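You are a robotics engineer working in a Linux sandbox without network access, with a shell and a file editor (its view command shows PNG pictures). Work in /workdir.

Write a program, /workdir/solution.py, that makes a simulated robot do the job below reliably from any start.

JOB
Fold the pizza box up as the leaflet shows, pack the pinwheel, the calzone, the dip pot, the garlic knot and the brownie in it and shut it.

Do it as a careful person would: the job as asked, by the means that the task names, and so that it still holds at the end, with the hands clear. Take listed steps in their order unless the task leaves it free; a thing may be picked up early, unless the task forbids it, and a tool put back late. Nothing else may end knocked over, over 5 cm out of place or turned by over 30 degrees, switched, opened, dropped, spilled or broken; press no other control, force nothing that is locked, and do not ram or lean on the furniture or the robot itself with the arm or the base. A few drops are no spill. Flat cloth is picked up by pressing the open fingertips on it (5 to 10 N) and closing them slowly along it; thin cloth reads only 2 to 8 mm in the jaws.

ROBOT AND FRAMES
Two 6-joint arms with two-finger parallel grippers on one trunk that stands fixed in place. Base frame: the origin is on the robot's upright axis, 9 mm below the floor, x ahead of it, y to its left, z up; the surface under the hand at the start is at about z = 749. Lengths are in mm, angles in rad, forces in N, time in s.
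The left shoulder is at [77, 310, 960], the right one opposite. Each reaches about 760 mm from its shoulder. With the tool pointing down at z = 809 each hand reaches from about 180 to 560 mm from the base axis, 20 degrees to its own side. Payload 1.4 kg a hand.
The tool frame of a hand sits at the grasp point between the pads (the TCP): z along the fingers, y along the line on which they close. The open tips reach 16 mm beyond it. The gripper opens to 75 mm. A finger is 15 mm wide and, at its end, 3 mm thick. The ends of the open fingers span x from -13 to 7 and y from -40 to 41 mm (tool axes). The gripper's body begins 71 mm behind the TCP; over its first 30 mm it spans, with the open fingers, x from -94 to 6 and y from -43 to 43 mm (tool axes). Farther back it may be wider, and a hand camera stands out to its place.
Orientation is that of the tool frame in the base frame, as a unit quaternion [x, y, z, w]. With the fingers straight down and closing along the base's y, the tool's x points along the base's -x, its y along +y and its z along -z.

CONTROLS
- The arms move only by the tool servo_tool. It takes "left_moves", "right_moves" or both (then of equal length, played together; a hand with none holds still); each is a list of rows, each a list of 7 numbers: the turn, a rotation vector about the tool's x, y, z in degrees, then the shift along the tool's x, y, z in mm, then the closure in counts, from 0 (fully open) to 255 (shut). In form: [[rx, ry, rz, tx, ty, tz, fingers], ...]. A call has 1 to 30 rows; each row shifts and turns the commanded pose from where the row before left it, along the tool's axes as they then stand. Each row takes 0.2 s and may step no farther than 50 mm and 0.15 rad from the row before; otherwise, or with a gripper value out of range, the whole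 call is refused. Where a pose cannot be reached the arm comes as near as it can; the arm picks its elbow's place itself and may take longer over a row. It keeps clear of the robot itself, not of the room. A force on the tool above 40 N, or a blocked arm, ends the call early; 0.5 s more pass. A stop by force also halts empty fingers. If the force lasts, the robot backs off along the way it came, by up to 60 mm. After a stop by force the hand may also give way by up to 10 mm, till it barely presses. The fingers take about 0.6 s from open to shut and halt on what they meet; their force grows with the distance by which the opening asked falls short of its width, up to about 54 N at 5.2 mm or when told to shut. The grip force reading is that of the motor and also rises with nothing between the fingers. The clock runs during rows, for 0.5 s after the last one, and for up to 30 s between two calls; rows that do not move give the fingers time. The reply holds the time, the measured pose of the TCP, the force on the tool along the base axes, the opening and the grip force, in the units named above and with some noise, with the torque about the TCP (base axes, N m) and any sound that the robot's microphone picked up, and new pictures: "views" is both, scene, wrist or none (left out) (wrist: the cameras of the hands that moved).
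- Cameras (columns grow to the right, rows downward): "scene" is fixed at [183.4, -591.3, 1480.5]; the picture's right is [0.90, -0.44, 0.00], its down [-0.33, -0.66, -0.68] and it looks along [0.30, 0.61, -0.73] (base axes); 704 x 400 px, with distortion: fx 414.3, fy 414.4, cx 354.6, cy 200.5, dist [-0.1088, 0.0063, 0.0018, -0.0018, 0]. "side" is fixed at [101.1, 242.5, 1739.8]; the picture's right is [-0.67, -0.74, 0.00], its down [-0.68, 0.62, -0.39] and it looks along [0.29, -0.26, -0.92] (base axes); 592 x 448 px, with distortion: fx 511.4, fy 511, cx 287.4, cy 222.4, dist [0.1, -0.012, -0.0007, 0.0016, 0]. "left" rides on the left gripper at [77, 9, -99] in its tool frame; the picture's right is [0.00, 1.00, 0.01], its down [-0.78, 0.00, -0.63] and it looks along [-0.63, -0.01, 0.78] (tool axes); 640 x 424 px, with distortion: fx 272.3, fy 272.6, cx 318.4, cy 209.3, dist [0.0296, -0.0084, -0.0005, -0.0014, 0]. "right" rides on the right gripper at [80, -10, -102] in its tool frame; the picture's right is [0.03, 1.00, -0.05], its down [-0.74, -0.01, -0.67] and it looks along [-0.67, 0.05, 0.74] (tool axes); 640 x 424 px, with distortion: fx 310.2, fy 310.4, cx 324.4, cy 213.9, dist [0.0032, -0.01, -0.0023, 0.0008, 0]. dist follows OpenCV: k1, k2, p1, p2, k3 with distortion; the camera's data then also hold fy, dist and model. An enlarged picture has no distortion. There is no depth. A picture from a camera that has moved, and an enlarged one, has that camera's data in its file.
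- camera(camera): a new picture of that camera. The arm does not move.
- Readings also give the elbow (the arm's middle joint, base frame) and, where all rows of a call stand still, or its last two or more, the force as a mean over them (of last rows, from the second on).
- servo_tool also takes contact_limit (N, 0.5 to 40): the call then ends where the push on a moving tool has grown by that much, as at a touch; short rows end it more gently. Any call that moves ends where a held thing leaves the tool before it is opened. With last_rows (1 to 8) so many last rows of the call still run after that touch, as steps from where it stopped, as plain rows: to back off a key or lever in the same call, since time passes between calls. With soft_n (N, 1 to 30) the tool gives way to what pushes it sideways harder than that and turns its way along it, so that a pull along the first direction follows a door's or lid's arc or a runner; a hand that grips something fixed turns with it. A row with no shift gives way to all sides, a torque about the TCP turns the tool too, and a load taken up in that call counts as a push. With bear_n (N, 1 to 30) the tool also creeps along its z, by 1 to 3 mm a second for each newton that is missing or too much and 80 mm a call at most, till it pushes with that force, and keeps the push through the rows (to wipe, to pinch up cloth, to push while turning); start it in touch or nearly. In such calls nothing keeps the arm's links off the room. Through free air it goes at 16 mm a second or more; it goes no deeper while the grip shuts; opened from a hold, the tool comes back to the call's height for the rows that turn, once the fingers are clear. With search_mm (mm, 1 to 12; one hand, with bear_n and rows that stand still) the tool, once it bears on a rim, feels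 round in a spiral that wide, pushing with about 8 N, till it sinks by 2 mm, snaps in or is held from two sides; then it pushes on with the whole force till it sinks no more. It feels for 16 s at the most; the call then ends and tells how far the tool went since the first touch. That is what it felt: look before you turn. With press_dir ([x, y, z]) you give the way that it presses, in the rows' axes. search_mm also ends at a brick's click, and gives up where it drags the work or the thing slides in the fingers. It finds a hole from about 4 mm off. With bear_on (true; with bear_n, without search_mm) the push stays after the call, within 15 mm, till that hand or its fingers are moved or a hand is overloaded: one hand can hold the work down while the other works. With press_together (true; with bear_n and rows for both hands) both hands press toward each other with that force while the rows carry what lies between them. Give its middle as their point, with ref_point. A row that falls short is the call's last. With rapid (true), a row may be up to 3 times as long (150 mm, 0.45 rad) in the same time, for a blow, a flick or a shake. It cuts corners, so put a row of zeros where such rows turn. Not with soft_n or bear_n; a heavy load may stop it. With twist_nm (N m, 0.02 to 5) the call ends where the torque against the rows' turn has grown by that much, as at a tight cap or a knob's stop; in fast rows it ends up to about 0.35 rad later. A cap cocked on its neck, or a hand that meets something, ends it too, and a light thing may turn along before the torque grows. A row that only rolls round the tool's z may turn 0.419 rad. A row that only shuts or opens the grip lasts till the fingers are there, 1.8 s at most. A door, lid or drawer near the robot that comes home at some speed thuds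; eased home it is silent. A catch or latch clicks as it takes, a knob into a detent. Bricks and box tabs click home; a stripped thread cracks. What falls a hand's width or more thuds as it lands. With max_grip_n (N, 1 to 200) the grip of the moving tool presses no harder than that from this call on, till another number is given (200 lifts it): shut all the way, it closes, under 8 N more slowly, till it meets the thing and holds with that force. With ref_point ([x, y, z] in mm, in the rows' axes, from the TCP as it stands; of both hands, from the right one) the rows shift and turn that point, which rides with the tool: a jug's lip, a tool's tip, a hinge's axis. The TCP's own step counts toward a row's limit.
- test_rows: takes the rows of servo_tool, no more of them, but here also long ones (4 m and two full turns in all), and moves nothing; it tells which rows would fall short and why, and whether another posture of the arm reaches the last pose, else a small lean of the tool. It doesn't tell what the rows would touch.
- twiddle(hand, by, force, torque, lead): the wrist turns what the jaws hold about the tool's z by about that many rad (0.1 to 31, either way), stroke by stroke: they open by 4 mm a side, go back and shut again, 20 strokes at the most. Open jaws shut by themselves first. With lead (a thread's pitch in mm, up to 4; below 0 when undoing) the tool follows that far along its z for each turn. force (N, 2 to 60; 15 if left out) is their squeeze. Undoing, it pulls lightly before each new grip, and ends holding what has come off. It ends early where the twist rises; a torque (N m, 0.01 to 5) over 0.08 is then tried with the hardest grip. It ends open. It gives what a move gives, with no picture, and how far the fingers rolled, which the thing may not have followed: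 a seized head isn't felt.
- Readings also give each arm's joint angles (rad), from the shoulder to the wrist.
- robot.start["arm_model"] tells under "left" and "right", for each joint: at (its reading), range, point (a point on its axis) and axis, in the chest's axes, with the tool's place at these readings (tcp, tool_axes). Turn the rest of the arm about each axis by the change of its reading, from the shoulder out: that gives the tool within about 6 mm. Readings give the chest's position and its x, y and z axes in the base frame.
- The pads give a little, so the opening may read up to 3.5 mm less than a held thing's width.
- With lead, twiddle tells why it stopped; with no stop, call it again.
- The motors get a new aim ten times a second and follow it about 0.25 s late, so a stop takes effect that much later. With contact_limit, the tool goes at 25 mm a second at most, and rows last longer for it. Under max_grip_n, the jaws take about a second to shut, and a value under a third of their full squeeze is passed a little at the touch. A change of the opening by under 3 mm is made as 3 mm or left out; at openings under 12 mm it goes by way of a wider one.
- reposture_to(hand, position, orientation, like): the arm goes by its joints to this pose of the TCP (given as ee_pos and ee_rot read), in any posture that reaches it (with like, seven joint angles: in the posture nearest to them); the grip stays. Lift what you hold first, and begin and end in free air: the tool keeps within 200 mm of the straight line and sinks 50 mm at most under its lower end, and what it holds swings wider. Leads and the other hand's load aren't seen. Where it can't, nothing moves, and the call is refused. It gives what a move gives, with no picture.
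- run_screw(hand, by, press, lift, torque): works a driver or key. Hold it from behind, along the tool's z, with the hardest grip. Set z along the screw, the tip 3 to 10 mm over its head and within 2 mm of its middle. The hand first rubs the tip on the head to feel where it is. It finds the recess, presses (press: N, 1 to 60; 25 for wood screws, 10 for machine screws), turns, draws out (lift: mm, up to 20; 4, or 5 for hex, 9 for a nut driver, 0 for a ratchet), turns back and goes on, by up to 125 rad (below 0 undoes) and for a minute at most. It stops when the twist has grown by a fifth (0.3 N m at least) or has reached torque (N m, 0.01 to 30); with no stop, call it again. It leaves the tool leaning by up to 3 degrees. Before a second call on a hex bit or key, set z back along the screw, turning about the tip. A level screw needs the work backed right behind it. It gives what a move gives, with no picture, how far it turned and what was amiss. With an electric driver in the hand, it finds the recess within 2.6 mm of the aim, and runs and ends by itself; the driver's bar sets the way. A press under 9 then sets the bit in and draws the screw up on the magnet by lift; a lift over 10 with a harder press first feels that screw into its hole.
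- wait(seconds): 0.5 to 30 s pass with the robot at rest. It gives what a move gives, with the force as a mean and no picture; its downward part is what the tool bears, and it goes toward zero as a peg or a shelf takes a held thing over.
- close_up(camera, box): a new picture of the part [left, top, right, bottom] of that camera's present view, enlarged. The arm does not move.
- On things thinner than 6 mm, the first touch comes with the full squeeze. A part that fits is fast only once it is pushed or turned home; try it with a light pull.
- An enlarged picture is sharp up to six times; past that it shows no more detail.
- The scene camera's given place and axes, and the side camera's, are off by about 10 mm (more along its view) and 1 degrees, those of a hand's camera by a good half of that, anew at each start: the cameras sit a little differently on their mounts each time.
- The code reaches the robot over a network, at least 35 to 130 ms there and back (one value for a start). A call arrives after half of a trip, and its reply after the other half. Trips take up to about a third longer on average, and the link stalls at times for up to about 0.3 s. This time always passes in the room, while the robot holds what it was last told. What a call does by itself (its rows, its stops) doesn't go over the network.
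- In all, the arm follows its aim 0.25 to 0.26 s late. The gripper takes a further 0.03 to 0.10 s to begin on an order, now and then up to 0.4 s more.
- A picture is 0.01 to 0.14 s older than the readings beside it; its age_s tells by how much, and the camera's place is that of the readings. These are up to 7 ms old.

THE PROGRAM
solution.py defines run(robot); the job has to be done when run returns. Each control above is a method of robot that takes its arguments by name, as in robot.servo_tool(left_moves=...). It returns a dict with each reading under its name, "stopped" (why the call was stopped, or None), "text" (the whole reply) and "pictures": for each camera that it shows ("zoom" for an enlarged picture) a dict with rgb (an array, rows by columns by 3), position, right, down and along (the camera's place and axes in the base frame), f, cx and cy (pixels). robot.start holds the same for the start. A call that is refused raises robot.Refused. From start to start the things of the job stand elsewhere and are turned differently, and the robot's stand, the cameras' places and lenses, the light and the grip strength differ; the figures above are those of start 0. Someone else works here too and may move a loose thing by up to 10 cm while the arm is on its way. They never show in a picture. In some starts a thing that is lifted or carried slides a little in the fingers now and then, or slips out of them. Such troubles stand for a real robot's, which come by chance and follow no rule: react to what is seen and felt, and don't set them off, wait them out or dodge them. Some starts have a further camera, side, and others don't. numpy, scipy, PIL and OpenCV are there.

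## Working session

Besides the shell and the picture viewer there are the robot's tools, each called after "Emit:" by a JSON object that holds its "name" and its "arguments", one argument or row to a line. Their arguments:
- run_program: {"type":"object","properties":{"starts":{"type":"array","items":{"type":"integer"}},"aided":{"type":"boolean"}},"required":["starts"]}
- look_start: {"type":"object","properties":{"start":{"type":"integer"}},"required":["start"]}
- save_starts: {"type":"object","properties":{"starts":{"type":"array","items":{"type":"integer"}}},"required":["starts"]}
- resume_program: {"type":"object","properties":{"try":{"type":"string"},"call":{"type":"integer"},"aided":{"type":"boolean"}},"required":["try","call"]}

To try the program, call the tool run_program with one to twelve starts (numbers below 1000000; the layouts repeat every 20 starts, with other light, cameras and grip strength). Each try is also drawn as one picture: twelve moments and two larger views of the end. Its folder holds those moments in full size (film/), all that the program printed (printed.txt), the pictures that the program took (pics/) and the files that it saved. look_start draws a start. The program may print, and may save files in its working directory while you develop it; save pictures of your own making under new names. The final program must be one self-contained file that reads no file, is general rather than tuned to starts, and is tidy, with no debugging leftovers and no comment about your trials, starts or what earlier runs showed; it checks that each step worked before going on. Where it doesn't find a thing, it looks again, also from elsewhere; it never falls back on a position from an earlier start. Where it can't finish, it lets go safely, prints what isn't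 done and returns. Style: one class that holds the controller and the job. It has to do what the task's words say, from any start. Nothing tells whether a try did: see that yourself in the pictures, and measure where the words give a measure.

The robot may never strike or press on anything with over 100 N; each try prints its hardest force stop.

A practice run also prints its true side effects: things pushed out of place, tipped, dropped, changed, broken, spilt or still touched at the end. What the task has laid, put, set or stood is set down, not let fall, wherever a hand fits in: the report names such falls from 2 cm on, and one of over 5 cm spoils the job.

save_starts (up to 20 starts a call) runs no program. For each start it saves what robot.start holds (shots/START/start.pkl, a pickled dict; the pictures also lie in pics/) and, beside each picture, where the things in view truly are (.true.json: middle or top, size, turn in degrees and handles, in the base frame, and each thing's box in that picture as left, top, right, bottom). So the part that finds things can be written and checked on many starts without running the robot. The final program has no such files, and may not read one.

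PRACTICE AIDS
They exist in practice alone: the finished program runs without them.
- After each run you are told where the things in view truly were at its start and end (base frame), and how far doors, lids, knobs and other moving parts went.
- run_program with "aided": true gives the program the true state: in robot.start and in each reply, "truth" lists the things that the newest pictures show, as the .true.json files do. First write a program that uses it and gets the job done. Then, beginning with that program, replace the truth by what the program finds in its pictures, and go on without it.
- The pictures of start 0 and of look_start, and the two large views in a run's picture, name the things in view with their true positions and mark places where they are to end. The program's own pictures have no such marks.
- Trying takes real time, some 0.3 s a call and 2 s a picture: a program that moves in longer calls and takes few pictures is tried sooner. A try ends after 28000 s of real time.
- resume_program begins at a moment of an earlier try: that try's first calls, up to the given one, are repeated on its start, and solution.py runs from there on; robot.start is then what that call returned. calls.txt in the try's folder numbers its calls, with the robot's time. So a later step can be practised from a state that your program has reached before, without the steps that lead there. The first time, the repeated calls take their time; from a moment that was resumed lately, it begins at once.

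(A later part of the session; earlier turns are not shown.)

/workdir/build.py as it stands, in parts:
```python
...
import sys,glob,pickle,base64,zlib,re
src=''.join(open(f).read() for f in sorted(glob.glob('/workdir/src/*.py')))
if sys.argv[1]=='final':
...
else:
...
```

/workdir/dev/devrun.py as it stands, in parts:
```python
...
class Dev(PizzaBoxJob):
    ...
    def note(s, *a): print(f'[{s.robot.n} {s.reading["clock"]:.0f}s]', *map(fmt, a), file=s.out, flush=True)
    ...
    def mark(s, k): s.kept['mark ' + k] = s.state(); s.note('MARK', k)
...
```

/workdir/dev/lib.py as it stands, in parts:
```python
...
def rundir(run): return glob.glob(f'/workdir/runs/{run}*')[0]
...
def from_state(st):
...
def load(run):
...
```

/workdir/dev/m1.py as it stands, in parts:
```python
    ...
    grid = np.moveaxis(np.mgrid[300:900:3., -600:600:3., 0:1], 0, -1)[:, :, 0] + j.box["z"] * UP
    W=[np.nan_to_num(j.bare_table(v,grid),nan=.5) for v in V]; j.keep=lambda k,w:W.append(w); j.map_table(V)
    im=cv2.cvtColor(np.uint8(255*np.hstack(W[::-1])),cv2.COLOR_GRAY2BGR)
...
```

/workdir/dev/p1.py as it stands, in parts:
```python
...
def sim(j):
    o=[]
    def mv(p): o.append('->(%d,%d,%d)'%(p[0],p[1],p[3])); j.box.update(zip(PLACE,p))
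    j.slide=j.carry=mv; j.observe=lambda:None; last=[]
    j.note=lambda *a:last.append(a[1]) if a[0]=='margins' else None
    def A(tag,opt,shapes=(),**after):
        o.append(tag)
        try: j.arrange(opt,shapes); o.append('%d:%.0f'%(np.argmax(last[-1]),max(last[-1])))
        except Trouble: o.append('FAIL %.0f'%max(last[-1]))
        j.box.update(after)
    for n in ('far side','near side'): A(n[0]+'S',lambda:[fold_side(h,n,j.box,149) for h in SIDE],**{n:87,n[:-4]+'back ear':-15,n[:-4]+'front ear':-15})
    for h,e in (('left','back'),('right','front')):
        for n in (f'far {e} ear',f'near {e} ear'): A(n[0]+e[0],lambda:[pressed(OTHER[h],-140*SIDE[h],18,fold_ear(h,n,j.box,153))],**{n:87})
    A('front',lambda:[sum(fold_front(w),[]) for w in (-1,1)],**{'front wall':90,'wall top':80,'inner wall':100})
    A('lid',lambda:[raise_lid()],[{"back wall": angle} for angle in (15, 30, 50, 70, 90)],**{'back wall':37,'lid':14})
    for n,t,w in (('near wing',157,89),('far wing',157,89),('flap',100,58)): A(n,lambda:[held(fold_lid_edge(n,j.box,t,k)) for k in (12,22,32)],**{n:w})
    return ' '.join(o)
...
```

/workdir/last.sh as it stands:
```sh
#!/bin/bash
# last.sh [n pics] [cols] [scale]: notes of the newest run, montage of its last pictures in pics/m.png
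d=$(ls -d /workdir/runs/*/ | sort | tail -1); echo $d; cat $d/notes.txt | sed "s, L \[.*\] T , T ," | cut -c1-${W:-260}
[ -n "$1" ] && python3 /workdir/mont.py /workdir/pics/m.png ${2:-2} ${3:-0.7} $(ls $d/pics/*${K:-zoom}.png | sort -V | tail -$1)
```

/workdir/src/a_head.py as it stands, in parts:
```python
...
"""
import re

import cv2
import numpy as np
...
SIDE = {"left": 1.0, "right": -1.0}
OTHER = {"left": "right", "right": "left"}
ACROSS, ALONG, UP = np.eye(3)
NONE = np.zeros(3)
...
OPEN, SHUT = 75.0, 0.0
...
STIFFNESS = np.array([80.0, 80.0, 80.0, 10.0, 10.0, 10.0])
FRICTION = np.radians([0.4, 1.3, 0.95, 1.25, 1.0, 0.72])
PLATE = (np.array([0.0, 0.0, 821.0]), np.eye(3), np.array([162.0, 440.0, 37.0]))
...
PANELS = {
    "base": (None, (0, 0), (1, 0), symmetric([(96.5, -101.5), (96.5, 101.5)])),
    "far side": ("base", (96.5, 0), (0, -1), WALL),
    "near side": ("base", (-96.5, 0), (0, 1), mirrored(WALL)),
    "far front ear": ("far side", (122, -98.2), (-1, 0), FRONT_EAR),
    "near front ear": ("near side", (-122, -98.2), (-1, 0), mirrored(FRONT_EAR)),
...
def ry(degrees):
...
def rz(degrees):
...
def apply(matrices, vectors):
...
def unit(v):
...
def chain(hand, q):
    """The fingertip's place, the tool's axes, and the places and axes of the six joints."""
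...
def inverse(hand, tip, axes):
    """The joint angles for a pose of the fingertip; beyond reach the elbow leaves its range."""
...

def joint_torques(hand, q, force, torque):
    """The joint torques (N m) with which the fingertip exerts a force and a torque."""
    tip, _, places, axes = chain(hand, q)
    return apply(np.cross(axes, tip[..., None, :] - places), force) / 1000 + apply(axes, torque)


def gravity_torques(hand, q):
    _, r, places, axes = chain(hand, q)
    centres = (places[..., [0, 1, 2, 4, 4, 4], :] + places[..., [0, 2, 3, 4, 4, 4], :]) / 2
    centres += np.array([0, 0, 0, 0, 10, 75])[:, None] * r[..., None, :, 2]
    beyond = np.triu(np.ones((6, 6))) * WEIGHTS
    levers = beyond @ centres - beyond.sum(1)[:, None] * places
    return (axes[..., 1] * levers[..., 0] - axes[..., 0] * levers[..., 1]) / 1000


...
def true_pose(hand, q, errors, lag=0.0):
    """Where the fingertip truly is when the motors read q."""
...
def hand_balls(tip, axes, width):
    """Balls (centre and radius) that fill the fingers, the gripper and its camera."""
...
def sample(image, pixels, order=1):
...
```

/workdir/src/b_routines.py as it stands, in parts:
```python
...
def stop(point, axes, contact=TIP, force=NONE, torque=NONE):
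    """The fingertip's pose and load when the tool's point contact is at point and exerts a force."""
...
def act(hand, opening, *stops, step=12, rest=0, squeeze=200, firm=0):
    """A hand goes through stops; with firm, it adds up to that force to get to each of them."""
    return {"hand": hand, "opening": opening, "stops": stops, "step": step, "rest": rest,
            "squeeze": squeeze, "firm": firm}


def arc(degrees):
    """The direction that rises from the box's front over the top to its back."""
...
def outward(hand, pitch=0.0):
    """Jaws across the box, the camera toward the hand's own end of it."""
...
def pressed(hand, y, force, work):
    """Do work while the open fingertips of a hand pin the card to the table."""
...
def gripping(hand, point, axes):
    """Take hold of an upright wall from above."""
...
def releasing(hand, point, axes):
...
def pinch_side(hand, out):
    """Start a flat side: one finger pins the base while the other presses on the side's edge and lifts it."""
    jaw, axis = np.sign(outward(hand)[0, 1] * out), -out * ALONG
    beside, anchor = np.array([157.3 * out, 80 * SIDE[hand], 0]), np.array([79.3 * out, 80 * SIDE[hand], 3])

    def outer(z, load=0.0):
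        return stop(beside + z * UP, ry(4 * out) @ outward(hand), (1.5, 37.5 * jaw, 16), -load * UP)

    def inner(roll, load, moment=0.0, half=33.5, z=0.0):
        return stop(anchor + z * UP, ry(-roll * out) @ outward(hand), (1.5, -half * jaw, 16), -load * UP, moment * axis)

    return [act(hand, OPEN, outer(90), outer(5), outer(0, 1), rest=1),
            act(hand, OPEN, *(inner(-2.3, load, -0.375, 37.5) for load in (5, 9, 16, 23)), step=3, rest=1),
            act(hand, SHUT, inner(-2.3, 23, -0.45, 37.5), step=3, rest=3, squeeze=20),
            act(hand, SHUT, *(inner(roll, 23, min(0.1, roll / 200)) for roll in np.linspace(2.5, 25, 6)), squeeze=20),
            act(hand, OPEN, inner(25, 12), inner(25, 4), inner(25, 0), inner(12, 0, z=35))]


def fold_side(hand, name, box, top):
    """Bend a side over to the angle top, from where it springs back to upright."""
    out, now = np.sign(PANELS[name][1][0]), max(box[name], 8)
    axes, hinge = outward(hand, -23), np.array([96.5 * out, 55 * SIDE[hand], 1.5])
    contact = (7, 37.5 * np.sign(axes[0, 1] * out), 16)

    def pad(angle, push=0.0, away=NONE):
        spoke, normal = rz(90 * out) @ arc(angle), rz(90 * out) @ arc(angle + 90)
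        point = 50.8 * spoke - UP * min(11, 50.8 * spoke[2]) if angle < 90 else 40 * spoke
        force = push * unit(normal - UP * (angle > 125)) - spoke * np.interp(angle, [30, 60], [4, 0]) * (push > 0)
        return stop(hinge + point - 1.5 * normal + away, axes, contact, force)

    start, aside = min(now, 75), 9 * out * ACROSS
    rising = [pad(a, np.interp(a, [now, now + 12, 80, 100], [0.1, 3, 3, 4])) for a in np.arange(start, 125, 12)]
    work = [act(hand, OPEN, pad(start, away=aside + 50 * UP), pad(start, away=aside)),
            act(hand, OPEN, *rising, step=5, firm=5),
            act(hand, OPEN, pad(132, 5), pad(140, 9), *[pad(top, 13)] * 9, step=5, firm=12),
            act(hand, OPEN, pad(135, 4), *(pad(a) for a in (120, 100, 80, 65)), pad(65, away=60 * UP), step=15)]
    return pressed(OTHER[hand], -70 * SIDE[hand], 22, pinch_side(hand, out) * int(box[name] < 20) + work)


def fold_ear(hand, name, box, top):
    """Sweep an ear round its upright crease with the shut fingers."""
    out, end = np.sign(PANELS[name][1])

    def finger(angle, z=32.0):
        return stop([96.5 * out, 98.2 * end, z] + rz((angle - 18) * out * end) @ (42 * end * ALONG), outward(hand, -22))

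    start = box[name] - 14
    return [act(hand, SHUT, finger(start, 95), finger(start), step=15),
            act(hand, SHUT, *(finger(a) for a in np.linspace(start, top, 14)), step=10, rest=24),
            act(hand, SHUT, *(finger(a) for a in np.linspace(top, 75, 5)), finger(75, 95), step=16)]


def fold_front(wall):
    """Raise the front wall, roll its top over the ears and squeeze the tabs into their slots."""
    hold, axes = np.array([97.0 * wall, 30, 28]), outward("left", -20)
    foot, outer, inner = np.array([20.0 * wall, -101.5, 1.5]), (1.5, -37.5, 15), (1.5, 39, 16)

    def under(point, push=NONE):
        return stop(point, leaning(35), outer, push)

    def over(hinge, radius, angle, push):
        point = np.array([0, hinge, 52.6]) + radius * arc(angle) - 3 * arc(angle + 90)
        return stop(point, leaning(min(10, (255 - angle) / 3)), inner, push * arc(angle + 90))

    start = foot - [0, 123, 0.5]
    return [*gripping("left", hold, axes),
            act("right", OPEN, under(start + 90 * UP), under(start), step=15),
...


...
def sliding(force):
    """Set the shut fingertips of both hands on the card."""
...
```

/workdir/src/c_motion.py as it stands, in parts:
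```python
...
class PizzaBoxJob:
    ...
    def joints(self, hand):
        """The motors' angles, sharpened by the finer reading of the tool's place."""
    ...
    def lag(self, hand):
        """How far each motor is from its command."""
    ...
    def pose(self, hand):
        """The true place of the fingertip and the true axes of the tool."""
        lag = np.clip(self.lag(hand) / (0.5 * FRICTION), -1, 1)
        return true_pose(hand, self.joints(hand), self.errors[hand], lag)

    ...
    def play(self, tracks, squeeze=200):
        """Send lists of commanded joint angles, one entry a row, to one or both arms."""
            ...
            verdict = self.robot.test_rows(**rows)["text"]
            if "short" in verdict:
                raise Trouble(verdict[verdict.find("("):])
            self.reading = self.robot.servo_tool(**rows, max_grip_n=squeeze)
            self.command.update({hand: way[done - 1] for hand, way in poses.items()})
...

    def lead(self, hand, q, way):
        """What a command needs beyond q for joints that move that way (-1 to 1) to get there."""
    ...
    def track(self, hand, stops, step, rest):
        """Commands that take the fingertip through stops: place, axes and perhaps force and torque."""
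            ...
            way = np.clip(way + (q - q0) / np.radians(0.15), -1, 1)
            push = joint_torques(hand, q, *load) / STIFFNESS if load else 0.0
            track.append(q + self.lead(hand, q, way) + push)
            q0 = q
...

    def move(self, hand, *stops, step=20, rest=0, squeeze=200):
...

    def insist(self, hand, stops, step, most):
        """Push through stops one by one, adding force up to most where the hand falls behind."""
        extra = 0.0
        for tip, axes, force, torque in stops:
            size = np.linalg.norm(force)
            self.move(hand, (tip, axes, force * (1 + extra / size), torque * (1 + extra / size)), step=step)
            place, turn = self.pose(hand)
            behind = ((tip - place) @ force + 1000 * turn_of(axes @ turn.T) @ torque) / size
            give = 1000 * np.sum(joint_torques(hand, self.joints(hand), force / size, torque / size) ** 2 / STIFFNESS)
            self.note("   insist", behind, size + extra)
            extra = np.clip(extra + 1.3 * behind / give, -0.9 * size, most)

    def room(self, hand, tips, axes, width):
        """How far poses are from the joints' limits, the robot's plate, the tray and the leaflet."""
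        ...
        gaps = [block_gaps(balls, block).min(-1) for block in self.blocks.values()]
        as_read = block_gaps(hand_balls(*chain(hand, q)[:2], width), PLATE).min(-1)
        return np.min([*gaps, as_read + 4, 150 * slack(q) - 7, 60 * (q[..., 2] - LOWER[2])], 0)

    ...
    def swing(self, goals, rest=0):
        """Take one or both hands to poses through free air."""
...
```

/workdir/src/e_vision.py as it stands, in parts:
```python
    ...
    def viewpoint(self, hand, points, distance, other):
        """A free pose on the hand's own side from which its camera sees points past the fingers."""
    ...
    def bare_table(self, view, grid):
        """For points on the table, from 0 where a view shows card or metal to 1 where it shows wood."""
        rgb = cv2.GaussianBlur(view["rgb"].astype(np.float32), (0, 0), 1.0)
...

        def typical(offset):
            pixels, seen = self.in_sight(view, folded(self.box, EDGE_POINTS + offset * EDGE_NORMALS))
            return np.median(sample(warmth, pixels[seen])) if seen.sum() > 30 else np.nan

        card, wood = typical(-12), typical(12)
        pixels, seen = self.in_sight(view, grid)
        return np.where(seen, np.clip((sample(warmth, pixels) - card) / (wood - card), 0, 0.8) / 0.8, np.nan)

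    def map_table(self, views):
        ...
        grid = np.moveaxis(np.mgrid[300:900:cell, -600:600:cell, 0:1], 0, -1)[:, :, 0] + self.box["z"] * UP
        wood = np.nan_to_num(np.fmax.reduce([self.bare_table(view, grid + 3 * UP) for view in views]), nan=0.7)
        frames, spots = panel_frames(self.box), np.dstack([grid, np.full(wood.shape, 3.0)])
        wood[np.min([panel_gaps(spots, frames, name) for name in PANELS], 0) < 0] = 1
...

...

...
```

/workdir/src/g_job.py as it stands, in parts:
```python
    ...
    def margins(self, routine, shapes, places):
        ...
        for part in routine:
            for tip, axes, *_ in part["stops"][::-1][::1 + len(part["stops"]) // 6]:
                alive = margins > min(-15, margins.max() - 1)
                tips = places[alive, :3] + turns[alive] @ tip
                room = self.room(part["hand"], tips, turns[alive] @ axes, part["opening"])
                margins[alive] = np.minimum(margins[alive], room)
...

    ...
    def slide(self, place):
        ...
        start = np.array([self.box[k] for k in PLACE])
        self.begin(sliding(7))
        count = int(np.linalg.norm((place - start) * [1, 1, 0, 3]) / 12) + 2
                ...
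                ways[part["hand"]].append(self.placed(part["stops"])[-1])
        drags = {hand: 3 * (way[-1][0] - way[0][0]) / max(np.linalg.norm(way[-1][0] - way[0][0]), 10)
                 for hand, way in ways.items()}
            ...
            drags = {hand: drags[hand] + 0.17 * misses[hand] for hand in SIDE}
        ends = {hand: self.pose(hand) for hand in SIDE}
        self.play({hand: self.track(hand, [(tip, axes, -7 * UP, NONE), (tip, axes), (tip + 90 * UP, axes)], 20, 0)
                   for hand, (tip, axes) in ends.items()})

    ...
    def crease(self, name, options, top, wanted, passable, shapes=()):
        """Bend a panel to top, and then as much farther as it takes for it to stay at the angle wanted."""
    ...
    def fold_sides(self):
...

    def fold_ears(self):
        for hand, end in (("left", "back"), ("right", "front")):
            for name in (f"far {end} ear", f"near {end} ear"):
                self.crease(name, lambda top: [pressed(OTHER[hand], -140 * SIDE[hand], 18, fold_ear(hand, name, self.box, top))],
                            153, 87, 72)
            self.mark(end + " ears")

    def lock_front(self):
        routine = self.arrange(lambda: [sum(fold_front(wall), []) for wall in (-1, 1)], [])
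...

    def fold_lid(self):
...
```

View /workdir/pics/m.png

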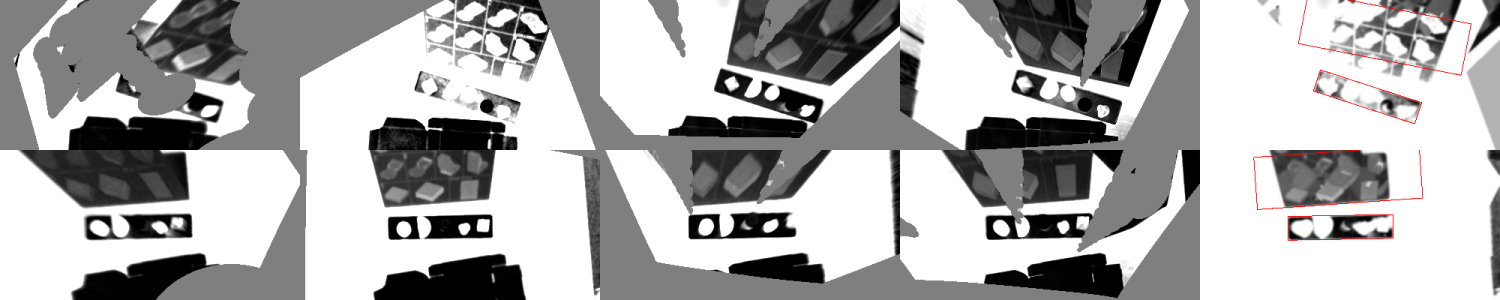

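```bash
cd /workdir && python3 - <<'E'
s=open('src/e_vision.py').read()
s=s.replace('''"""For points on the table, from 0 where a view shows card or metal to 1 where it shows wood."""''','''"""For points on the table: from 0 where a view shows card or metal to 1 for wood, and a weight."""''')
s=s.replace('if seen.sum() > 30 else np.nan','if seen.sum() > 30 else 0.0')
s=s.replace('''        card, wood = typical(-12), typical(12)
''','''        card = typical(-12)
        contrast = max(typical(12) - card, 0.001)
''')
s=s.replace('''np.where(seen, np.clip((sample(warmth, pixels) - card) / (wood - card), 0, 0.8) / 0.8, np.nan)''','''np.clip((sample(warmth, pixels) - card) / (0.8 * contrast), 0, 1), seen * contrast ** 2''')
s=s.replace('''        wood = np.nan_to_num(np.fmax.reduce([self.bare_table(view, grid + 3 * UP) for view in views]), nan=0.7)
''','''        plans, weights = np.swapaxes([self.bare_table(view, grid + 3 * UP) for view in views], 0, 1)
        wood = (np.sum(plans * weights, 0) + 0.002) / (np.sum(weights, 0) + 0.003)
''')
open('src/e_vision.py','w').write(s)
E
python3 dev/m1.py 045_start12 045_start17; cat > dev/x7.py <<'E'
def experiment(j):
    j.fold_sides(); j.fold_ears(); j.lock_front(); j.fold_lid()
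E
python3 build.py x7 045_start17 cal; git add -A src dev build.py >/dev/null; git commit -qm "routines, planner" 
```

```text
tray [511.56 -71.83 745.92] -18.0 [ 48.5 216.5  30. ] leaflet 40.99999999999996
resume 045_start17 call 95Traceback (most recent call last):
  File "/workdir/dev/m1.py", line 7, in <module>
    im=cv2.cvtColor(np.uint8(255*np.hstack(W[::-1])),cv2.COLOR_GRAY2BGR)
                                 ~~~~~~~~~^^^^^^^^^
    return _nx.concatenate(arrs, 1, dtype=dtype, casting=casting)
           ~~~~~~~~~~~~~~~^^^^^^^^^^^^^^^^^^^^^^^^^^^^^^^^^^^^^^^
ValueError: all the input arrays must have same number of dimensions, but the array at index 0 has 2 dimension(s) and the array at index 1 has 3 dimension(s)
bash: git: command not found
bash: git: command not found
```

Emit:
{"name": "resume_program", "arguments": {
  "try": "045_start17",
  "call": 95,
  "aided": true
}}

```text
start 17: the program ran to its end; ended at 262 s after 123 calls; force stops 0; side effects: pizza box is still touched; picture: runs/046_start17/film.png
truly, at the start (base frame, mm): pizza box middle [318.0, -88.0, 743.0], turned 9.0 degrees; pinwheel middle [575.0, 180.0, 755.0], turned -11.0 degrees; pizza box inside top [318.0, -87.0, 744.0], turned 9.0 degrees; calzone middle [586.0, 101.0, 757.0], turned -172.0 degrees; dip pot middle [591.0, 16.0, 756.0], turned -133.0 degrees; garlic knot middle [577.0, -58.0, 757.0], turned 151.0 degrees; brownie middle [587.0, -131.0, 757.0], turned 176.0 degrees; pizza box front wall middle [338.0, -214.0, 743.0], turned to -0.0 degrees (shut 90.0, open 0.0); pizza box left side middle [197.0, -108.0, 743.0], turned to 0.0 degrees (shut 90.0, open 0.0); pizza box wall top middle [343.0, -243.0, 743.0], turned to -0.0 degrees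 (shut 90.0, open 0.0); pizza box left front ear middle [218.0, -234.0, 743.0], turned to -0.0 degrees (shut 90.0, open 0.0); pizza box right side middle [439.0, -69.0, 743.0], turned to 0.0 degrees (shut 90.0, open 0.0); pizza box inner wall middle [347.0, -271.0, 743.0], turned to 0.0 degrees (shut 90.0, open 0.0); pizza box back wall middle [298.0, 37.0, 743.0], turned to -0.0 degrees (shut 90.0, open 0.0); pizza box right front ear middle [459.0, -195.0, 743.0], turned to -0.0 degrees (shut 90.0, open 0.0); pizza box lid middle [278.0, 158.0, 743.0], turned to 0.0 degrees (shut 90.0, open 0.0)
truly, at the end (base frame, mm): pizza box middle [363.0, -97.0, 743.0], turned 10.0 degrees; pinwheel middle [575.0, 180.0, 755.0], turned -11.0 degrees; pizza box inside top [363.0, -95.0, 744.0], turned 10.0 degrees; calzone middle [586.0, 101.0, 757.0], turned -172.0 degrees; dip pot middle [591.0, 16.0, 756.0], turned -133.0 degrees; garlic knot middle [577.0, -58.0, 757.0], turned 151.0 degrees; brownie middle [587.0, -131.0, 757.0], turned 176.0 degrees; pizza box left front ear middle [265.0, -244.0, 743.0], turned to 0.0 degrees (shut 90.0, open 0.0); pizza box back wall middle [341.0, 28.0, 743.0], turned to 0.0 degrees (shut 90.0, open 0.0); pizza box left side middle [243.0, -118.0, 743.0], turned to 0.0 degrees (shut 90.0, open 0.0); pizza box right back ear middle [443.0, 46.0, 768.0], turned to -12.7 degrees (shut 90.0, open 0.0); pizza box right side middle [459.0, -80.0, 769.0], turned to 86.6 degrees (shut 90.0, open 0.0); pizza box left back ear middle [221.0, 6.0, 743.0], turned to 0.0 degrees (shut 90.0, open 0.0); pizza box front wall middle [385.0, -222.0, 743.0], turned to 0.0 degrees (shut 90.0, open 0.0); pizza box wall top middle [390.0, -251.0, 743.0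], turned to -0.0 degrees (shut 90.0, open 0.0); pizza box inner wall middle [395.0, -279.0, 743.0], turned to -0.0 degrees (shut 90.0, open 0.0)
truly, parts that move: pizza box front wall turns from 90 (shut) to 0 (open) degrees: -0 at the start, -0 to -0 on the way, 0 at the end; pizza box left side turns from 90 (shut) to 0 (open) degrees: 0 at the start, 0 to 0 on the way, 0 at the end; pizza box wall top turns from 90 (shut) to 0 (open) degrees: -0 at the start, -0 to -0 on the way, -0 at the end; pizza box left front ear turns from 90 (shut) to 0 (open) degrees: -0 at the start, -0 to -0 on the way, 0 at the end; pizza box right side turns from 90 (shut) to 0 (open) degrees: 0 at the start, 0 to 146.9 on the way, 86.6 at the end; pizza box inner wall turns from 90 (shut) to 0 (open) degrees: 0 at the start, 0 to 0 on the way, -0 at the end; pizza box back wall turns from 90 (shut) to 0 (open) degrees: -0 at the start, -0 to -0 on the way, 0 at the end; pizza box right front ear turns from 90 (shut) to 0 (open) degrees: -0 at the start, -27.9 to -0 on the way, -12.7 at the end
```

```bash
cd /workdir && ./last.sh | python3 -c "
import sys,re
o=''
for l in sys.stdin:
    m=re.search(r'insist (\S+) (\S+)',l)
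    if m: o+=' %.0f/%.0f'%(float(m[1]),float(m[2]))
    else: print(l.rstrip()[:150],o); o=''
" | head -70
```

```text
/workdir/runs/046_start17/ 
[95 136s] margins [-8.46, 37.1] 
[99 146s] L [0 75 2] e[0 9 -5] r[2 0 1] w74.6 g0 | X=319 Y=-89 YAW=9 
[101 148s] R [118 -82 4] e[-2 -2 0] r[0 0 0] w75.0 g0 | 
[103 150s] R [118 -81 0] e[1 -1 -2] r[0 -1 0] w75.0 g0 | 
[105 152s] R [116 -81 -1] e[-1 -1 -3] r[0 0 0] w63.8 g18 | 
[107 154s] R [111 -81 11] e[2 -1 -7] r[1 0 0] w47.6 g0 | fs=9 
[109 157s] R [121 -74 50] e[9 6 4] r[1 -2 0] w75.0 g0 | 
[111 159s] R [116 -48 5] e[-2 2 1] r[0 0 0] w75.0 g0 | 
[131 173s] R [32 -51 39] e[-11 0 -2] r[0 2 0] w75.0 g0 | fs=127  -1/4 1/5 3/5 5/4 5/4 3/6 2/6 -8/7 -12/6 -11/5
[153 184s] R [22 -51 27] e[-4 -1 1] r[0 1 0] w75.0 g0 | fs=147 ffe=-28 fbe=-28  -3/5 0/8 -2/12 -1/12 -1/12 -2/11 -2/11 -1/10 -1/10 -1/10 -1/9
[155 187s] R [84 -52 97] e[2 -1 -2] r[-1 0 0] w75.0 g0 | fs=87 ffe=-13 fbe=-13 Y=-91 
[157 190s] L [4 60 92] e[4 -6 -2] r[-1 -1 0] w75.0 g0 | 
[163 195s] seen | 
[163 195s] MARK far side 
[163 195s] margins [-40.9, -30.7] 
[163 195s] move [318.  -91.2 743.9   8.5] by [ 50.1 -10.8   0.    1.8] 20.1 
[167 206s] L [-1 193 6] e[-1 3 2] r[1 1 0] w0.0 g36 | 
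[169 209s] R [-5 -51 4] e[-5 -1 0] r[0 1 0] w0.0 g40 | 
[171 211s]   slide {left: [13.9 -4.3 -0. ], right: [10.9 -0.2 -0. ]} 
[173 212s]   slide {left: [-29.2  12.4  -0. ], right: [-22.3  -1.7  -0. ]} 
[175 214s]   slide {left: [-18.5   4.7  -0. ], right: [-10.4   0.7  -0. ]} 
[177 215s]   slide {left: [-12.3   2.6  -0. ], right: [-2.4  0.3 -0. ]} 
[179 216s]   slide {left: [-7.2  1.2 -0. ], right: [ 1.8  0.2 -0. ]} 
[187 222s] seen | X=353 Y=-99 
[187 222s] margins [-6.51, 5.12] 
[187 222s] move [353.4 -99.7 743.9   9.7] by [14.1  4.1  0.   1.8] 20.0 
[191 234s] L [-2 192 5] e[-2 2 1] r[1 1 0] w0.0 g38 | 
[193 237s] R [-4 -52 4] e[-4 -2 0] r[0 1 0] w0.0 g40 | 
[195 239s]   slide {left: [ 4.5 -1.8 -0. ], right: [7.5 3.3 0. ]} 
[197 240s]   slide {left: [ 1.6 -0.3 -0. ], right: [-10.5  -4.9  -0. ]} 
[199 241s]   slide {left: [ 1.7 -0.3 -0. ], right: [-13.8  -7.2  -0. ]} 
[201 242s]   slide {left: [ 1.4 -0.2 -0. ], right: [-11.7  -6.2  -0. ]} 
[203 244s]   slide {left: [ 1.8 -0.3 -0. ], right: [-8.6 -5.4 -0. ]} 
[211 250s] seen | X=363 Y=-97 
[211 250s] margins [2.69, 14.9] 
[215 259s] L [-1 74 0] e[-1 8 -7] r[2 0 0] w74.5 g0 | 
[217 262s] R [-123 -81 3] e[-3 -1 0] r[0 0 0] w75.0 g0 | 
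[218 262s]     j.fold_sides(); j.fold_ears(); j.lock_front(); j.fold_lid() 
    self.crease(name, lambda top: [fold_side(hand, name, self.box, top) for hand in SIDE], 149, 88, 80) 
    self.begin(self.arrange(lambda: options(top), shapes)) 
    self.perform(routine) 
    self.move(hand, *stops, step=part["step"], rest=part["rest"], squeeze=part["squeeze"]) 
    self.play({hand: self.track(hand, stops, step, rest)}, squeeze) 
    raise Trouble(verdict[verdict.find("("):]) 
<run_path>.Trouble: (row 4: the arm would meet the robot's body; short by 8.0 mm and 0.035 rad; no clear posture reaches the last pose from here; it d 
 
[218 262s] real 172.3 cpu 12.1 
```

```bash
cd /workdir && cat > dev/tl.py <<'E'
exec(open('/workdir/dev/lib.py').read())
np.set_printoptions(precision=0)
run,a,b=sys.argv[1],int(sys.argv[2]),int(sys.argv[3]); L=pickle.load(open(rundir(run)+'/log.pkl','rb')); j=from_state(next(e['state'] for e in L if e['state']))
for e in L:
    if a<=e['n']<=b:
        j.reading=e; j.command=e['cmd']; T={t['name']:t for t in e.get('truth') or []}
        print(e['n'],*[j.pose(h)[0] for h in SIDE],*[(k,np.array(T[k]['centre']),round(T[k]['yaw'],1)) for k in sys.argv[4:] or ['pizza box'] if k in T])
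E
python3 dev/tl.py 046 167 181; python3 dev/tl.py 046 191 205
```

```text
167 [287. 100. 748.] [ 326. -140.  832.] ('pizza box', array([318., -91., 743.]), 8.0)
169 [289. 100. 749.] [ 320. -142.  747.] ('pizza box', array([318., -91., 743.]), 8.0)
171 [322.  90. 748.] [ 367. -153.  747.] ('pizza box', array([351., -98., 743.]), 10.0)
173 [364.  74. 752.] [ 400. -150.  750.] ('pizza box', array([ 364., -101.,  743.]), 10.0)
175 [350.  80. 749.] [ 386. -151.  748.] ('pizza box', array([ 363., -101.,  743.]), 10.0)
177 [346.  82. 750.] [ 380. -152.  748.] ('pizza box', array([ 357., -100.,  743.]), 10.0)
179 [341.  84. 749.] [ 375. -151.  748.] ('pizza box', array([354., -99., 743.]), 10.0)
181 [347.  81. 839.] [ 377. -151.  839.] ('pizza box', array([353., -99., 743.]), 10.0)
191 [317.  90. 747.] [ 360. -151.  833.] ('pizza box', array([353., -99., 743.]), 10.0)
193 [319.  89. 749.] [ 357. -151.  747.] ('pizza box', array([353., -99., 743.]), 10.0)
195 [328.  93. 749.] [ 371. -149.  748.] ('pizza box', array([361., -97., 743.]), 10.0)
197 [326.  92. 749.] [ 388. -140.  749.] ('pizza box', array([363., -96., 743.]), 10.0)
199 [328.  91. 749.] [ 391. -138.  749.] ('pizza box', array([363., -96., 743.]), 10.0)
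201 [328.  91. 750.] [ 389. -138.  749.] ('pizza box', array([363., -96., 743.]), 10.0)
203 [328.  91. 749.] [ 386. -139.  748.] ('pizza box', array([363., -96., 743.]), 10.0)
205 [329.  88. 839.] [ 390. -137.  838.] ('pizza box', array([363., -97., 743.]), 10.0)
```

```bash
cd /workdir && cat > dev/ed.py <<'E'
import glob
def sub(old,new,count=1):
    fs=[f for f in sorted(glob.glob('/workdir/src/*.py')) if old in open(f).read()]
    assert len(fs)==1,(old,fs); s=open(fs[0]).read(); assert count==0 or s.count(old)==count,(old,s.count(old)); open(fs[0],'w').write(s.replace(old,new))
def cut(a,b,new):
    fs=[f for f in sorted(glob.glob('/workdir/src/*.py')) if a in open(f).read()]
    assert len(fs)==1,(a,fs); s=open(fs[0]).read(); i=s.index(a); k=s.index(b,i+1) if b else len(s); open(fs[0],'w').write(s[:i]+new+s[k:])
E
cat > last.sh <<'E'
#!/bin/bash
# last.sh [run]: notes of a run (default newest)
d=$(ls -d /workdir/runs/$1*/ | sort | tail -1); echo $d; cat $d/notes.txt | python3 -c "
import sys,re
o=''
for l in sys.stdin:
    m=re.search(r'insist (\S+) (\S+)',l)
    if m: o+=' %.0f/%.0f'%(float(m[1]),float(m[2]))
    else: print(re.sub(r' \d+s\]',']',l.rstrip()).replace(' w75.0 g0','').replace('r[0 0 0] ','')[:${W:-150}],o); o=''
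"
E
python3 - <<'E'
exec(open('dev/ed.py').read())
cut('        drags = {hand: 3','        ends = {','''        drags = {hand: 2 * (way[-1][0] - way[0][0]) / max(np.linalg.norm(way[-1][0] - way[0][0]), 10)
                 for hand, way in ways.items()}
        goals = {hand: way[-1][0] for hand, way in ways.items()}
        for _ in range(5):
            self.play({hand: self.track(hand, [(tip, axes, force + drags[hand], NONE) for tip, axes, force, _ in way], 25, 3)
                       for hand, way in ways.items()})
            misses = {hand: (goals[hand] - self.pose(hand)[0]) * [1, 1, 0] for hand in SIDE}
            self.note("  slide", misses)
            if max(map(np.linalg.norm, misses.values())) < 5:
                break
            ways = {hand: [(way[-1][0] + 0.7 * misses[hand], *way[-1][1:])] for hand, way in ways.items()}
''')
sub('sliding(7)','sliding(10)',2); sub('(tip, axes, -7 * UP, NONE)','(tip, axes, -10 * UP, NONE)')
sub('''        return true_pose(hand, self.joints(hand), self.errors[hand], lag)''','''        flex = GEAR_FLEX * (self.lag(hand) - np.clip(self.lag(hand), -FRICTION, FRICTION))
        return true_pose(hand, self.joints(hand) + flex, self.errors[hand], lag)''')
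sub('''            push = joint_torques(hand, q, *load) / STIFFNESS if load else 0.0
            track.append(q + self.lead(hand, q, way) + push)''','''            track.append(q + self.lead(hand, q, way) + overreach(hand, q, *load))''')
cut('def joint_torques','def gravity_torques','''def overreach(hand, q, force=NONE, torque=NONE):
    """How far beyond q the command lies when the fingertip exerts a force and a torque (N m)."""
    tip, _, places, axes = chain(hand, q)
    torques = apply(np.cross(axes, tip[..., None, :] - places), force) / 1000 + apply(axes, torque)
    return torques * (1 + GEAR_FLEX) / STIFFNESS


''')
sub('''            give = 1000 * np.sum(joint_torques(hand, self.joints(hand), force / size, torque / size) ** 2 / STIFFNESS)''','''            give = 1000 * np.sum(overreach(hand, self.joints(hand), force / size, torque / size) ** 2 * STIFFNESS)''')
sub('extra + 1.3 * behind','extra + 1.4 * behind')
sub('FRICTION = np.radians([0.4','GEAR_FLEX = 0.09\nFRICTION = np.radians([0.4')
sub('def room(self, hand, tips, axes, width):','def room(self, hand, tips, axes, width, load=()):')
sub('hand_balls(*chain(hand, q)[:2], width), PLATE)','hand_balls(*chain(hand, q + overreach(hand, q, *load))[:2], width), PLATE)')
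sub('''            for tip, axes, *_ in part["stops"][::-1]''','''            for tip, axes, *load in part["stops"][::-1]''')
sub('''turns[alive] @ axes, part["opening"])''','''turns[alive] @ axes, part["opening"], [turns[alive] @ v for v in load])''')
sub('''        return stop(anchor + z * UP, ry(-roll * out) @ outward(hand), (1.5, -half * jaw, 16), -load * UP, moment * axis)''','''        return stop(anchor + z * UP, ry(-roll * out) @ outward(hand), (1.5, -half * jaw, 16),
                    -load * (UP + 0.15 * out * ACROSS), moment * axis)''')
sub('for load in (5, 9, 16, 23))','for load in (5, 9, 15, 21))'); sub('inner(-2.3, 23,','inner(-2.3, 21,'); sub('inner(roll, 23,','inner(roll, 21,')
sub('[0.1, 3, 3, 4]','[0.1, 3, 2.5, 3]'); sub('149, 88, 80','147, 88, 80'); sub('-70 * SIDE[hand], 22,','-66 * SIDE[hand], 21,')
E
sed -i 's/np.nan_to_num(j.bare_table(v,grid),nan=.5)/j.bare_table(v,grid)[0]/' dev/m1.py; python3 dev/p1.py 045_start12;  python3 build.py x7 046_start17 "far side"
```

```text
045_start12 fS ->(283,11,-2) 0:22 nS ->(371,83,-14) 0:14 fb 0:15 nb 0:15 ff ->(357,90,-16) 0:20 nf ->(374,93,-10) 0:21 front 0:21 lid ->(316,-89,0) 0:12 near wing ->(291,-202,-6) 1:17 far wing ->(280,-212,0) 0:20 flap 2:18 20s
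resume 046_start17 call 163
```

Emit:
{"name": "resume_program", "arguments": {
  "try": "046_start17",
  "call": 163,
  "aided": true
}}

```text
start 17: the program ran to its end; ended at 616 s after 347 calls; force stops 0; side effects: none; picture: runs/047_start17/film.png
truly, at the start (base frame, mm): pizza box middle [318.0, -88.0, 743.0], turned 9.0 degrees; pinwheel middle [575.0, 180.0, 755.0], turned -11.0 degrees; pizza box inside top [318.0, -87.0, 744.0], turned 9.0 degrees; calzone middle [586.0, 101.0, 757.0], turned -172.0 degrees; dip pot middle [591.0, 16.0, 756.0], turned -133.0 degrees; garlic knot middle [577.0, -58.0, 757.0], turned 151.0 degrees; brownie middle [587.0, -131.0, 757.0], turned 176.0 degrees; pizza box front wall middle [338.0, -214.0, 743.0], turned to -0.0 degrees (shut 90.0, open 0.0); pizza box left side middle [197.0, -108.0, 743.0], turned to 0.0 degrees (shut 90.0, open 0.0); pizza box wall top middle [343.0, -243.0, 743.0], turned to -0.0 degrees (shut 90.0, open 0.0); pizza box left front ear middle [218.0, -234.0, 743.0], turned to -0.0 degrees (shut 90.0, open 0.0); pizza box right side middle [439.0, -69.0, 743.0], turned to 0.0 degrees (shut 90.0, open 0.0); pizza box inner wall middle [347.0, -271.0, 743.0], turned to 0.0 degrees (shut 90.0, open 0.0); pizza box back wall middle [298.0, 37.0, 743.0], turned to -0.0 degrees (shut 90.0, open 0.0); pizza box right front ear middle [459.0, -195.0, 743.0], turned to -0.0 degrees (shut 90.0, open 0.0); pizza box lid middle [278.0, 158.0, 743.0], turned to 0.0 degrees (shut 90.0, open 0.0)
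truly, at the end (base frame, mm): pizza box middle [392.0, -83.0, 743.0], turned 8.0 degrees; pinwheel middle [575.0, 180.0, 755.0], turned -11.0 degrees; pizza box inside top [391.0, -81.0, 745.0], turned 8.0 degrees; calzone middle [586.0, 101.0, 757.0], turned -172.0 degrees; dip pot middle [591.0, 16.0, 756.0], turned -133.0 degrees; garlic knot middle [577.0, -58.0, 757.0], turned 151.0 degrees; brownie middle [587.0, -131.0, 757.0], turned 176.0 degrees; pizza box left back ear middle [277.0, 30.0, 769.0], turned to 1.2 degrees (shut 90.0, open 0.0); pizza box wall top middle [413.0, -237.0, 743.0], turned to 0.3 degrees (shut 90.0, open 0.0); pizza box front wall middle [409.0, -209.0, 743.0], turned to 0.0 degrees (shut 90.0, open 0.0); pizza box inner wall middle [416.0, -265.0, 743.0], turned to -0.0 degrees (shut 90.0, open 0.0); pizza box back wall middle [374.0, 44.0, 743.0], turned to -0.2 degrees (shut 90.0, open 0.0); pizza box left front ear middle [307.0, -223.0, 768.0], turned to -8.7 degrees (shut 90.0, open 0.0); pizza box right front ear middle [513.0, -194.0, 768.0], turned to -12.7 degrees (shut 90.0, open 0.0); pizza box left side middle [294.0, -96.0, 769.0], turned to 85.3 degrees (shut 90.0, open 0.0); pizza box right back ear middle [448.0, 26.0, 771.0], turned to 85.5 degrees (shut 90.0, open 0.0)
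truly, parts that move: pizza box front wall turns from 90 (shut) to 0 (open) degrees: -0 at the start, -0 to 0.1 on the way, 0 at the end; pizza box left side turns from 90 (shut) to 0 (open) degrees: 0 at the start, 0 to 144.1 on the way, 85.3 at the end; pizza box wall top turns from 90 (shut) to 0 (open) degrees: -0 at the start, -0 to 0.3 on the way, 0.3 at the end; pizza box left front ear turns from 90 (shut) to 0 (open) degrees: -0 at the start, -22.2 to -0 on the way, -8.7 at the end; pizza box right side turns from 90 (shut) to 0 (open) degrees: 0 at the start, 0 to 146.9 on the way, 84.9 at the end; pizza box inner wall turns from 90 (shut) to 0 (open) degrees: 0 at the start, 0 to 0 on the way, -0 at the end; pizza box back wall turns from 90 (shut) to 0 (open) degrees: -0 at the start, -0.7 to -0 on the way, -0.2 at the end; pizza box right front ear turns from 90 (shut) to 0 (open) degrees: -0 at the start, -27.9 to -0 on the way, -12.7 at the end
```

```bash
cd /workdir && ./last.sh | grep -v '| $' | head -90
```

```text
/workdir/runs/047_start17/
[163] MARK far side 
[163] margins [-40.9, -30.7] 
[163] move [318.  -91.2 743.9   8.5] by [56.6  6.3  0.   3.9] 22.1 
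[167] L [0 192 6] e[0 2 2] r[1 0 1] w0.0 g36 | fs=87 fbe=-13 X=318 Y=-91 YAW=8 
[171]   slide {left: [40.5  0.2 -0. ], right: [58.8 10.1 -0. ]} 
[173]   slide {left: [12.3 -2.8 -0. ], right: [30.1  8.4 -0. ]} 
[175]   slide {left: [-1.2 -3.9 -0. ], right: [ 9.   6.1 -0. ]} 
[177]   slide {left: [-5.7 -3.9 -0. ], right: [ 1.4  5.2 -0. ]} 
[179]   slide {left: [-8.8 -3.9 -0. ], right: [-7.1  3.7 -0. ]} 
[187] seen | X=374 Y=-85 YAW=10 
[187] margins [13.9, 21.6] 
[199] R [-115 -82 17] e[-5 -2 -1] r[-1 1 0] w54.1 g9 | ns=32 
[201] R [-114 -82 46] e[-2 -2 0] r[0 1 0] | ns=10 
[223] R [-40 -47 41] e[2 4 0] r[0 -1 0] | X=376  -2/4 -0/5 2/4 6/4 -26/4 -1/0 0/0 -5/1 -4/0 -2/0
[245] R [-29 -49 24] e[-3 1 -4] |  -6/5 -7/6 -7/6 -4/1 -3/1 -3/1 -2/1 -2/1 -3/1 -2/1 -3/1
[255] margins [16.1, 23.9] 
[261] R [-125 -79 3] e[-5 1 -1] r[0 0 1] | Y=-87 
[267] R [-118 -80 17] e[-9 0 -1] r[-1 2 0] w46.2 g18 | ns=41 
[269] R [-115 -81 45] e[-3 -1 -1] r[0 1 0] | ns=15 
[271] R [-126 -51 6] e[-8 -1 3] r[0 1 0] w74.6 g0 | X=378 
[291] R [-39 -48 41] e[2 3 1] r[0 -1 0] | ns=60 X=380  -2/4 -1/5 1/4 4/3 10/3 12/4 16/6 -28/8 -37/4 -2/0
[313] R [-25 -48 27] e[1 2 -1] |  -6/5 -7/6 -3/6 -3/4 -2/2 -2/1 -2/1 -2/1 -2/1 -2/1 -1/1
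[315] R [-78 -50 97] e[4 0 -2] | ns=51 
[323] margins [42.5, 45.1] 
[343] R [-42 -48 39] e[-4 2 0] r[0 1 0] w75.0 g1 | ns=115  -2/1 -9/3 -2/1 5/1 4/2 4/2 4/3
[365] R [-28 -47 26] e[-1 3 -1] w75.0 g1 | ns=144 nfe=-22 nbe=-22  2/5 -0/10 1/14 0/14 0/14 -0/14 -1/14 -1/14 -1/14 -0/13 -1/13
[367] R [-79 -47 98] e[3 4 -1] r[1 -1 0] | ns=85 nfe=-9 nbe=-9 
[375] MARK near side 
[375] margins [37.1] 
[379] R [-3 -132 6] e[-3 3 0] r[0 0 1] w74.6 g0 | ffe=-13 
[385] L [86 77 37] e[20 8 5] r[1 -4 2] w0.0 g39 | fs=112 fbe=2 
[387] L [61 119 90] e[0 -2 -5] w0.0 g39 | fs=87 
[395] margins [36.5] 
[405] L [88 81 36] e[21 12 4] r[2 -4 1] w0.0 g39 | fs=110 fbe=6 
[407] L [65 117 91] e[3 -4 -4] r[0 0 -1] w0.0 g39 | fs=87 fbe=3 
[415] margins [35.8] 
[425] L [72 77 32] e[5 9 0] r[2 -1 1] w0.0 g35 | fs=86 fbe=147 
[427] L [61 120 91] e[0 -1 -4] w0.0 g35 | fbe=86 
[429] R [3 -135 93] e[3 1 0] r[0 -1 0] | Y=-89 
[435] margins [25.8] 
[445] L [-92 101 22] e[-26 32 -10] r[6 6 0] w0.0 g39 | ns=110 nbe=4 
[447] L [-67 114 92] e[-6 -7 -3] r[-1 1 -1] w0.0 g39 | ns=85 nbe=1 X=385 Y=-87 
[455] margins [37.7] 
[465] L [-91 92 25] e[-24 24 -7] r[5 5 0] w0.0 g37 | ns=113 
[467] L [-67 113 91] e[-6 -8 -4] r[-1 1 -1] w0.0 g36 | ns=85 
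[475] margins [40.6] 
[485] L [-92 97 24] e[-25 29 -8] r[6 6 0] w0.0 g36 | ns=111 nbe=3 
[487] L [-66 113 91] e[-4 -8 -4] r[-1 1 -1] w0.0 g36 | ns=85 nbe=2 X=388 Y=-85 
[495] margins [43.7] 
[505] L [-92 98 24] e[-26 29 -8] r[6 6 0] w0.0 g40 | ns=111 nbe=3 
[507] L [-67 114 92] e[-6 -7 -3] r[-2 1 -1] w0.0 g39 | ns=85 nbe=1 X=391 Y=-83 YAW=8 
[510]     j.fold_sides(); j.fold_ears(); j.lock_front(); j.fold_lid() 
    self.crease(name, lambda top: [pressed(OTHER[hand], -140 * SIDE[hand], 18, fold_ear(hand, name, self.box, top))], 
                153, 87, 72) 
    self.observe() 
    self.track_box(self.look_around(folded(self.box)[::12], 370)) 
    self.swing({hand: self.viewpoint(hand, points, distance, None) for hand in SIDE}, rest=2) 
    self.play({hand: self.track(hand, self.free_way(hand, *goal[:2], goals.get(OTHER[hand])), 44, rest) 
               for hand, goal in goals.items()}) 
    raise Trouble(verdict[verdict.find("("):]) 
<run_path>.Trouble: (row 17: the arm would meet the robot's body; short by 9.0 mm and 0.087 rad; another posture of the arm reaches the last pose) 
 
[510] real 628.1 cpu 10.7 
```

```bash
cd /workdir && python3 - <<'E'
exec(open('dev/ed.py').read())
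sub('drags = {hand: 2 * (way','drags = {hand: 5 * (way')
cut('    def insist(','    def room(','''    def insist(self, hand, stops, step, most):
        """Push through stops one by one, aiming up to most farther where the hand falls behind."""
        extra = NONE
        for tip, *rest in stops:
            self.move(hand, (tip + extra, *rest), step=step)
            self.note("   insist", np.int32(np.round((tip - self.pose(hand)[0]) @ rz(self.box["yaw"]))))
            extra = extra + 0.6 * (tip - self.pose(hand)[0])
            extra /= max(1, np.linalg.norm(extra) / most)

''')
sub('with firm, it adds up to that force to get to each of them.','with firm, it aims up to that much farther to get to each.')
cut('def fold_side(','def fold_front(','''def fold_side(hand, name, box, top):
    """Bend a side over to the angle top, from where it springs back to upright."""
    out, now = np.sign(PANELS[name][1][0]), box[name]
    hinge, aside = np.array([96.5 * out, 55 * SIDE[hand], 1.5]), 9 * out * ACROSS
    contact = (7, 37.5 * np.sign(outward(hand)[0, 1] * out), 16)

    def pad(angle, push=0.0, inward=0.0, away=NONE, lap=13):
        spoke, normal = rz(90 * out) @ arc(angle), rz(90 * out) @ arc(angle + 90)
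        roll = ry(out * np.interp(angle, [40, 90], [16, 0]))
        point = 50.8 * spoke - roll @ UP * min(lap, 50.8 * spoke[2] - 1) if angle < 90 else 38 * spoke
        force = push * unit(normal - UP * (angle > 125)) - inward * spoke
        return stop(hinge + point - 1.5 * normal + away, roll @ outward(hand, -23), contact, force)

    work = pinch_side(hand, out) if now < 13 else []
    if now < 26:
        low = max(now, 9)
        work += [act(hand, OPEN, pad(low, away=aside + 40 * UP), pad(low, away=aside)),
                 act(hand, OPEN, pad(low, 0, 3), pad(low, 0, 7),
                     *(pad(a, min(3, (a - low) / 4), min(7, 11 - a / 6), lap=8) for a in np.linspace(low + 4, 58, 7)),
                     pad(50), pad(30, away=aside), step=8)]
    start = np.clip(now, 30, 75)
    work += [act(hand, OPEN, pad(start, away=aside + (now >= 26) * 50 * UP), pad(start, away=aside)),
             act(hand, OPEN, *(pad(a, np.clip((a - max(now, 30)) / 6, 0, 3.5), 2.5 * (a < 60))
                               for a in np.arange(start, 125, 12)), step=6, firm=25),
             act(hand, OPEN, pad(132, 5), pad(140, 10), *[pad(top, 14)] * 9, step=5, firm=35),
             act(hand, OPEN, pad(135, 4), *(pad(a) for a in (120, 100, 80, 65)), pad(65, away=60 * UP), step=15)]
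    return pressed(OTHER[hand], -66 * SIDE[hand], 21, work)


def fold_ear(name, box, top):
    """Sweep an ear round its upright crease with the shut fingers while the other hand holds its side."""
    out, end = np.sign(PANELS[name][1])
    hand = "left" if end > 0 else "right"
    hold, axes = np.array([98 * out, -62 * end, 28]), outward(OTHER[hand], -33)

    def finger(angle, push=0.0, z=28.0):
        turn = rz((angle - 19) * out * end)
        return stop([96.5 * out, 98.2 * end, z] + turn @ (42 * end * ALONG), outward(hand, -26),
                    force=rz(angle * out * end) @ (-push * out * ACROSS))

    start = box[name] - 16
    return [*gripping(OTHER[hand], hold, axes), act(OTHER[hand], SHUT, stop(hold, axes, force=-15 * UP)),
            act(hand, SHUT, finger(start, z=95), finger(start), step=15),
            act(hand, SHUT, *(finger(a, min(2, (a - start - 16) / 10)) for a in np.linspace(start + 20, top, 9)),
                *[finger(top, 2)] * 7, step=10, firm=25),
            act(hand, SHUT, *(finger(a) for a in np.linspace(top, 75, 5)), finger(75, z=95), step=16),
            *releasing(OTHER[hand], hold, axes)]


''')
cut('    def fold_ears(','    def lock_front','''    def fold_ears(self):
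        for name in ("far back ear", "near back ear", "near front ear", "far front ear"):
            self.crease(name, lambda top: [fold_ear(name, self.box, top)], 150, 87, 72)
            self.mark(name)

''')
sub('''        self.swing({hand: self.viewpoint(hand, points, distance, None) for hand in SIDE}, rest=2)
''','''        for _ in range(6):
            with suppress(Trouble):
                self.swing({hand: self.viewpoint(hand, points, distance, None) for hand in SIDE}, rest=2)
                break
''')
sub('import re\n','import re\nfrom contextlib import suppress\n')
sub('''            if "short" in verdict:
''','''            if "short" in verdict:
                self.note("SHORT", verdict[:150], {h: np.degrees(inverse(h, *w[min(done, int(re.search(r"row (\\d+)", verdict)[1])) - 1])) for h, w in poses.items()})
''')
E
sed -i 's/m=re.search(r.insist.*/m=re.search(r"insist \\[(.*)\\]",l)/; s/    if m: o+=.*/    if m: o+=" "+",".join(m[1].split())/' last.sh; sed -i "s/r\"insist \\\\\[(.\*)\\\\\]\"/r'insist \\\\[(.*)\\\\]'/; s/\" \"+\",\"/' '+','/" last.sh; cat last.sh | sed -n '7,8p'
sed -i "s/\[pressed(OTHER\[h\],-140\*SIDE\[h\],18,fold_ear(h,n,j.box,153))\]/[fold_ear(n,j.box,153)]/" dev/p1.py; python3 dev/p1.py 045_start12;  python3 build.py x7 046_start17 "far side"
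```

```text
    m=re.search(r'insist \[(.*)\]',l)
    if m: o+=' '+','.join(m[1].split())
045_start12 fS ->(283,11,-2) 0:22 nS ->(358,50,-25) 0:8 fb ->(346,63,-19) 0:20 nb ->(359,75,-12) 0:20 ff ->(343,82,-14) 0:24 nf ->(382,101,-11) 0:20 front 0:20 lid ->(315,-80,-2) ->(307,-120,-2) 0:14 near wing ->(311,-185,-4) 1:20 far wing ->(299,-198,3) 0:23 flap 2:16 33s
resume 046_start17 call 163
```

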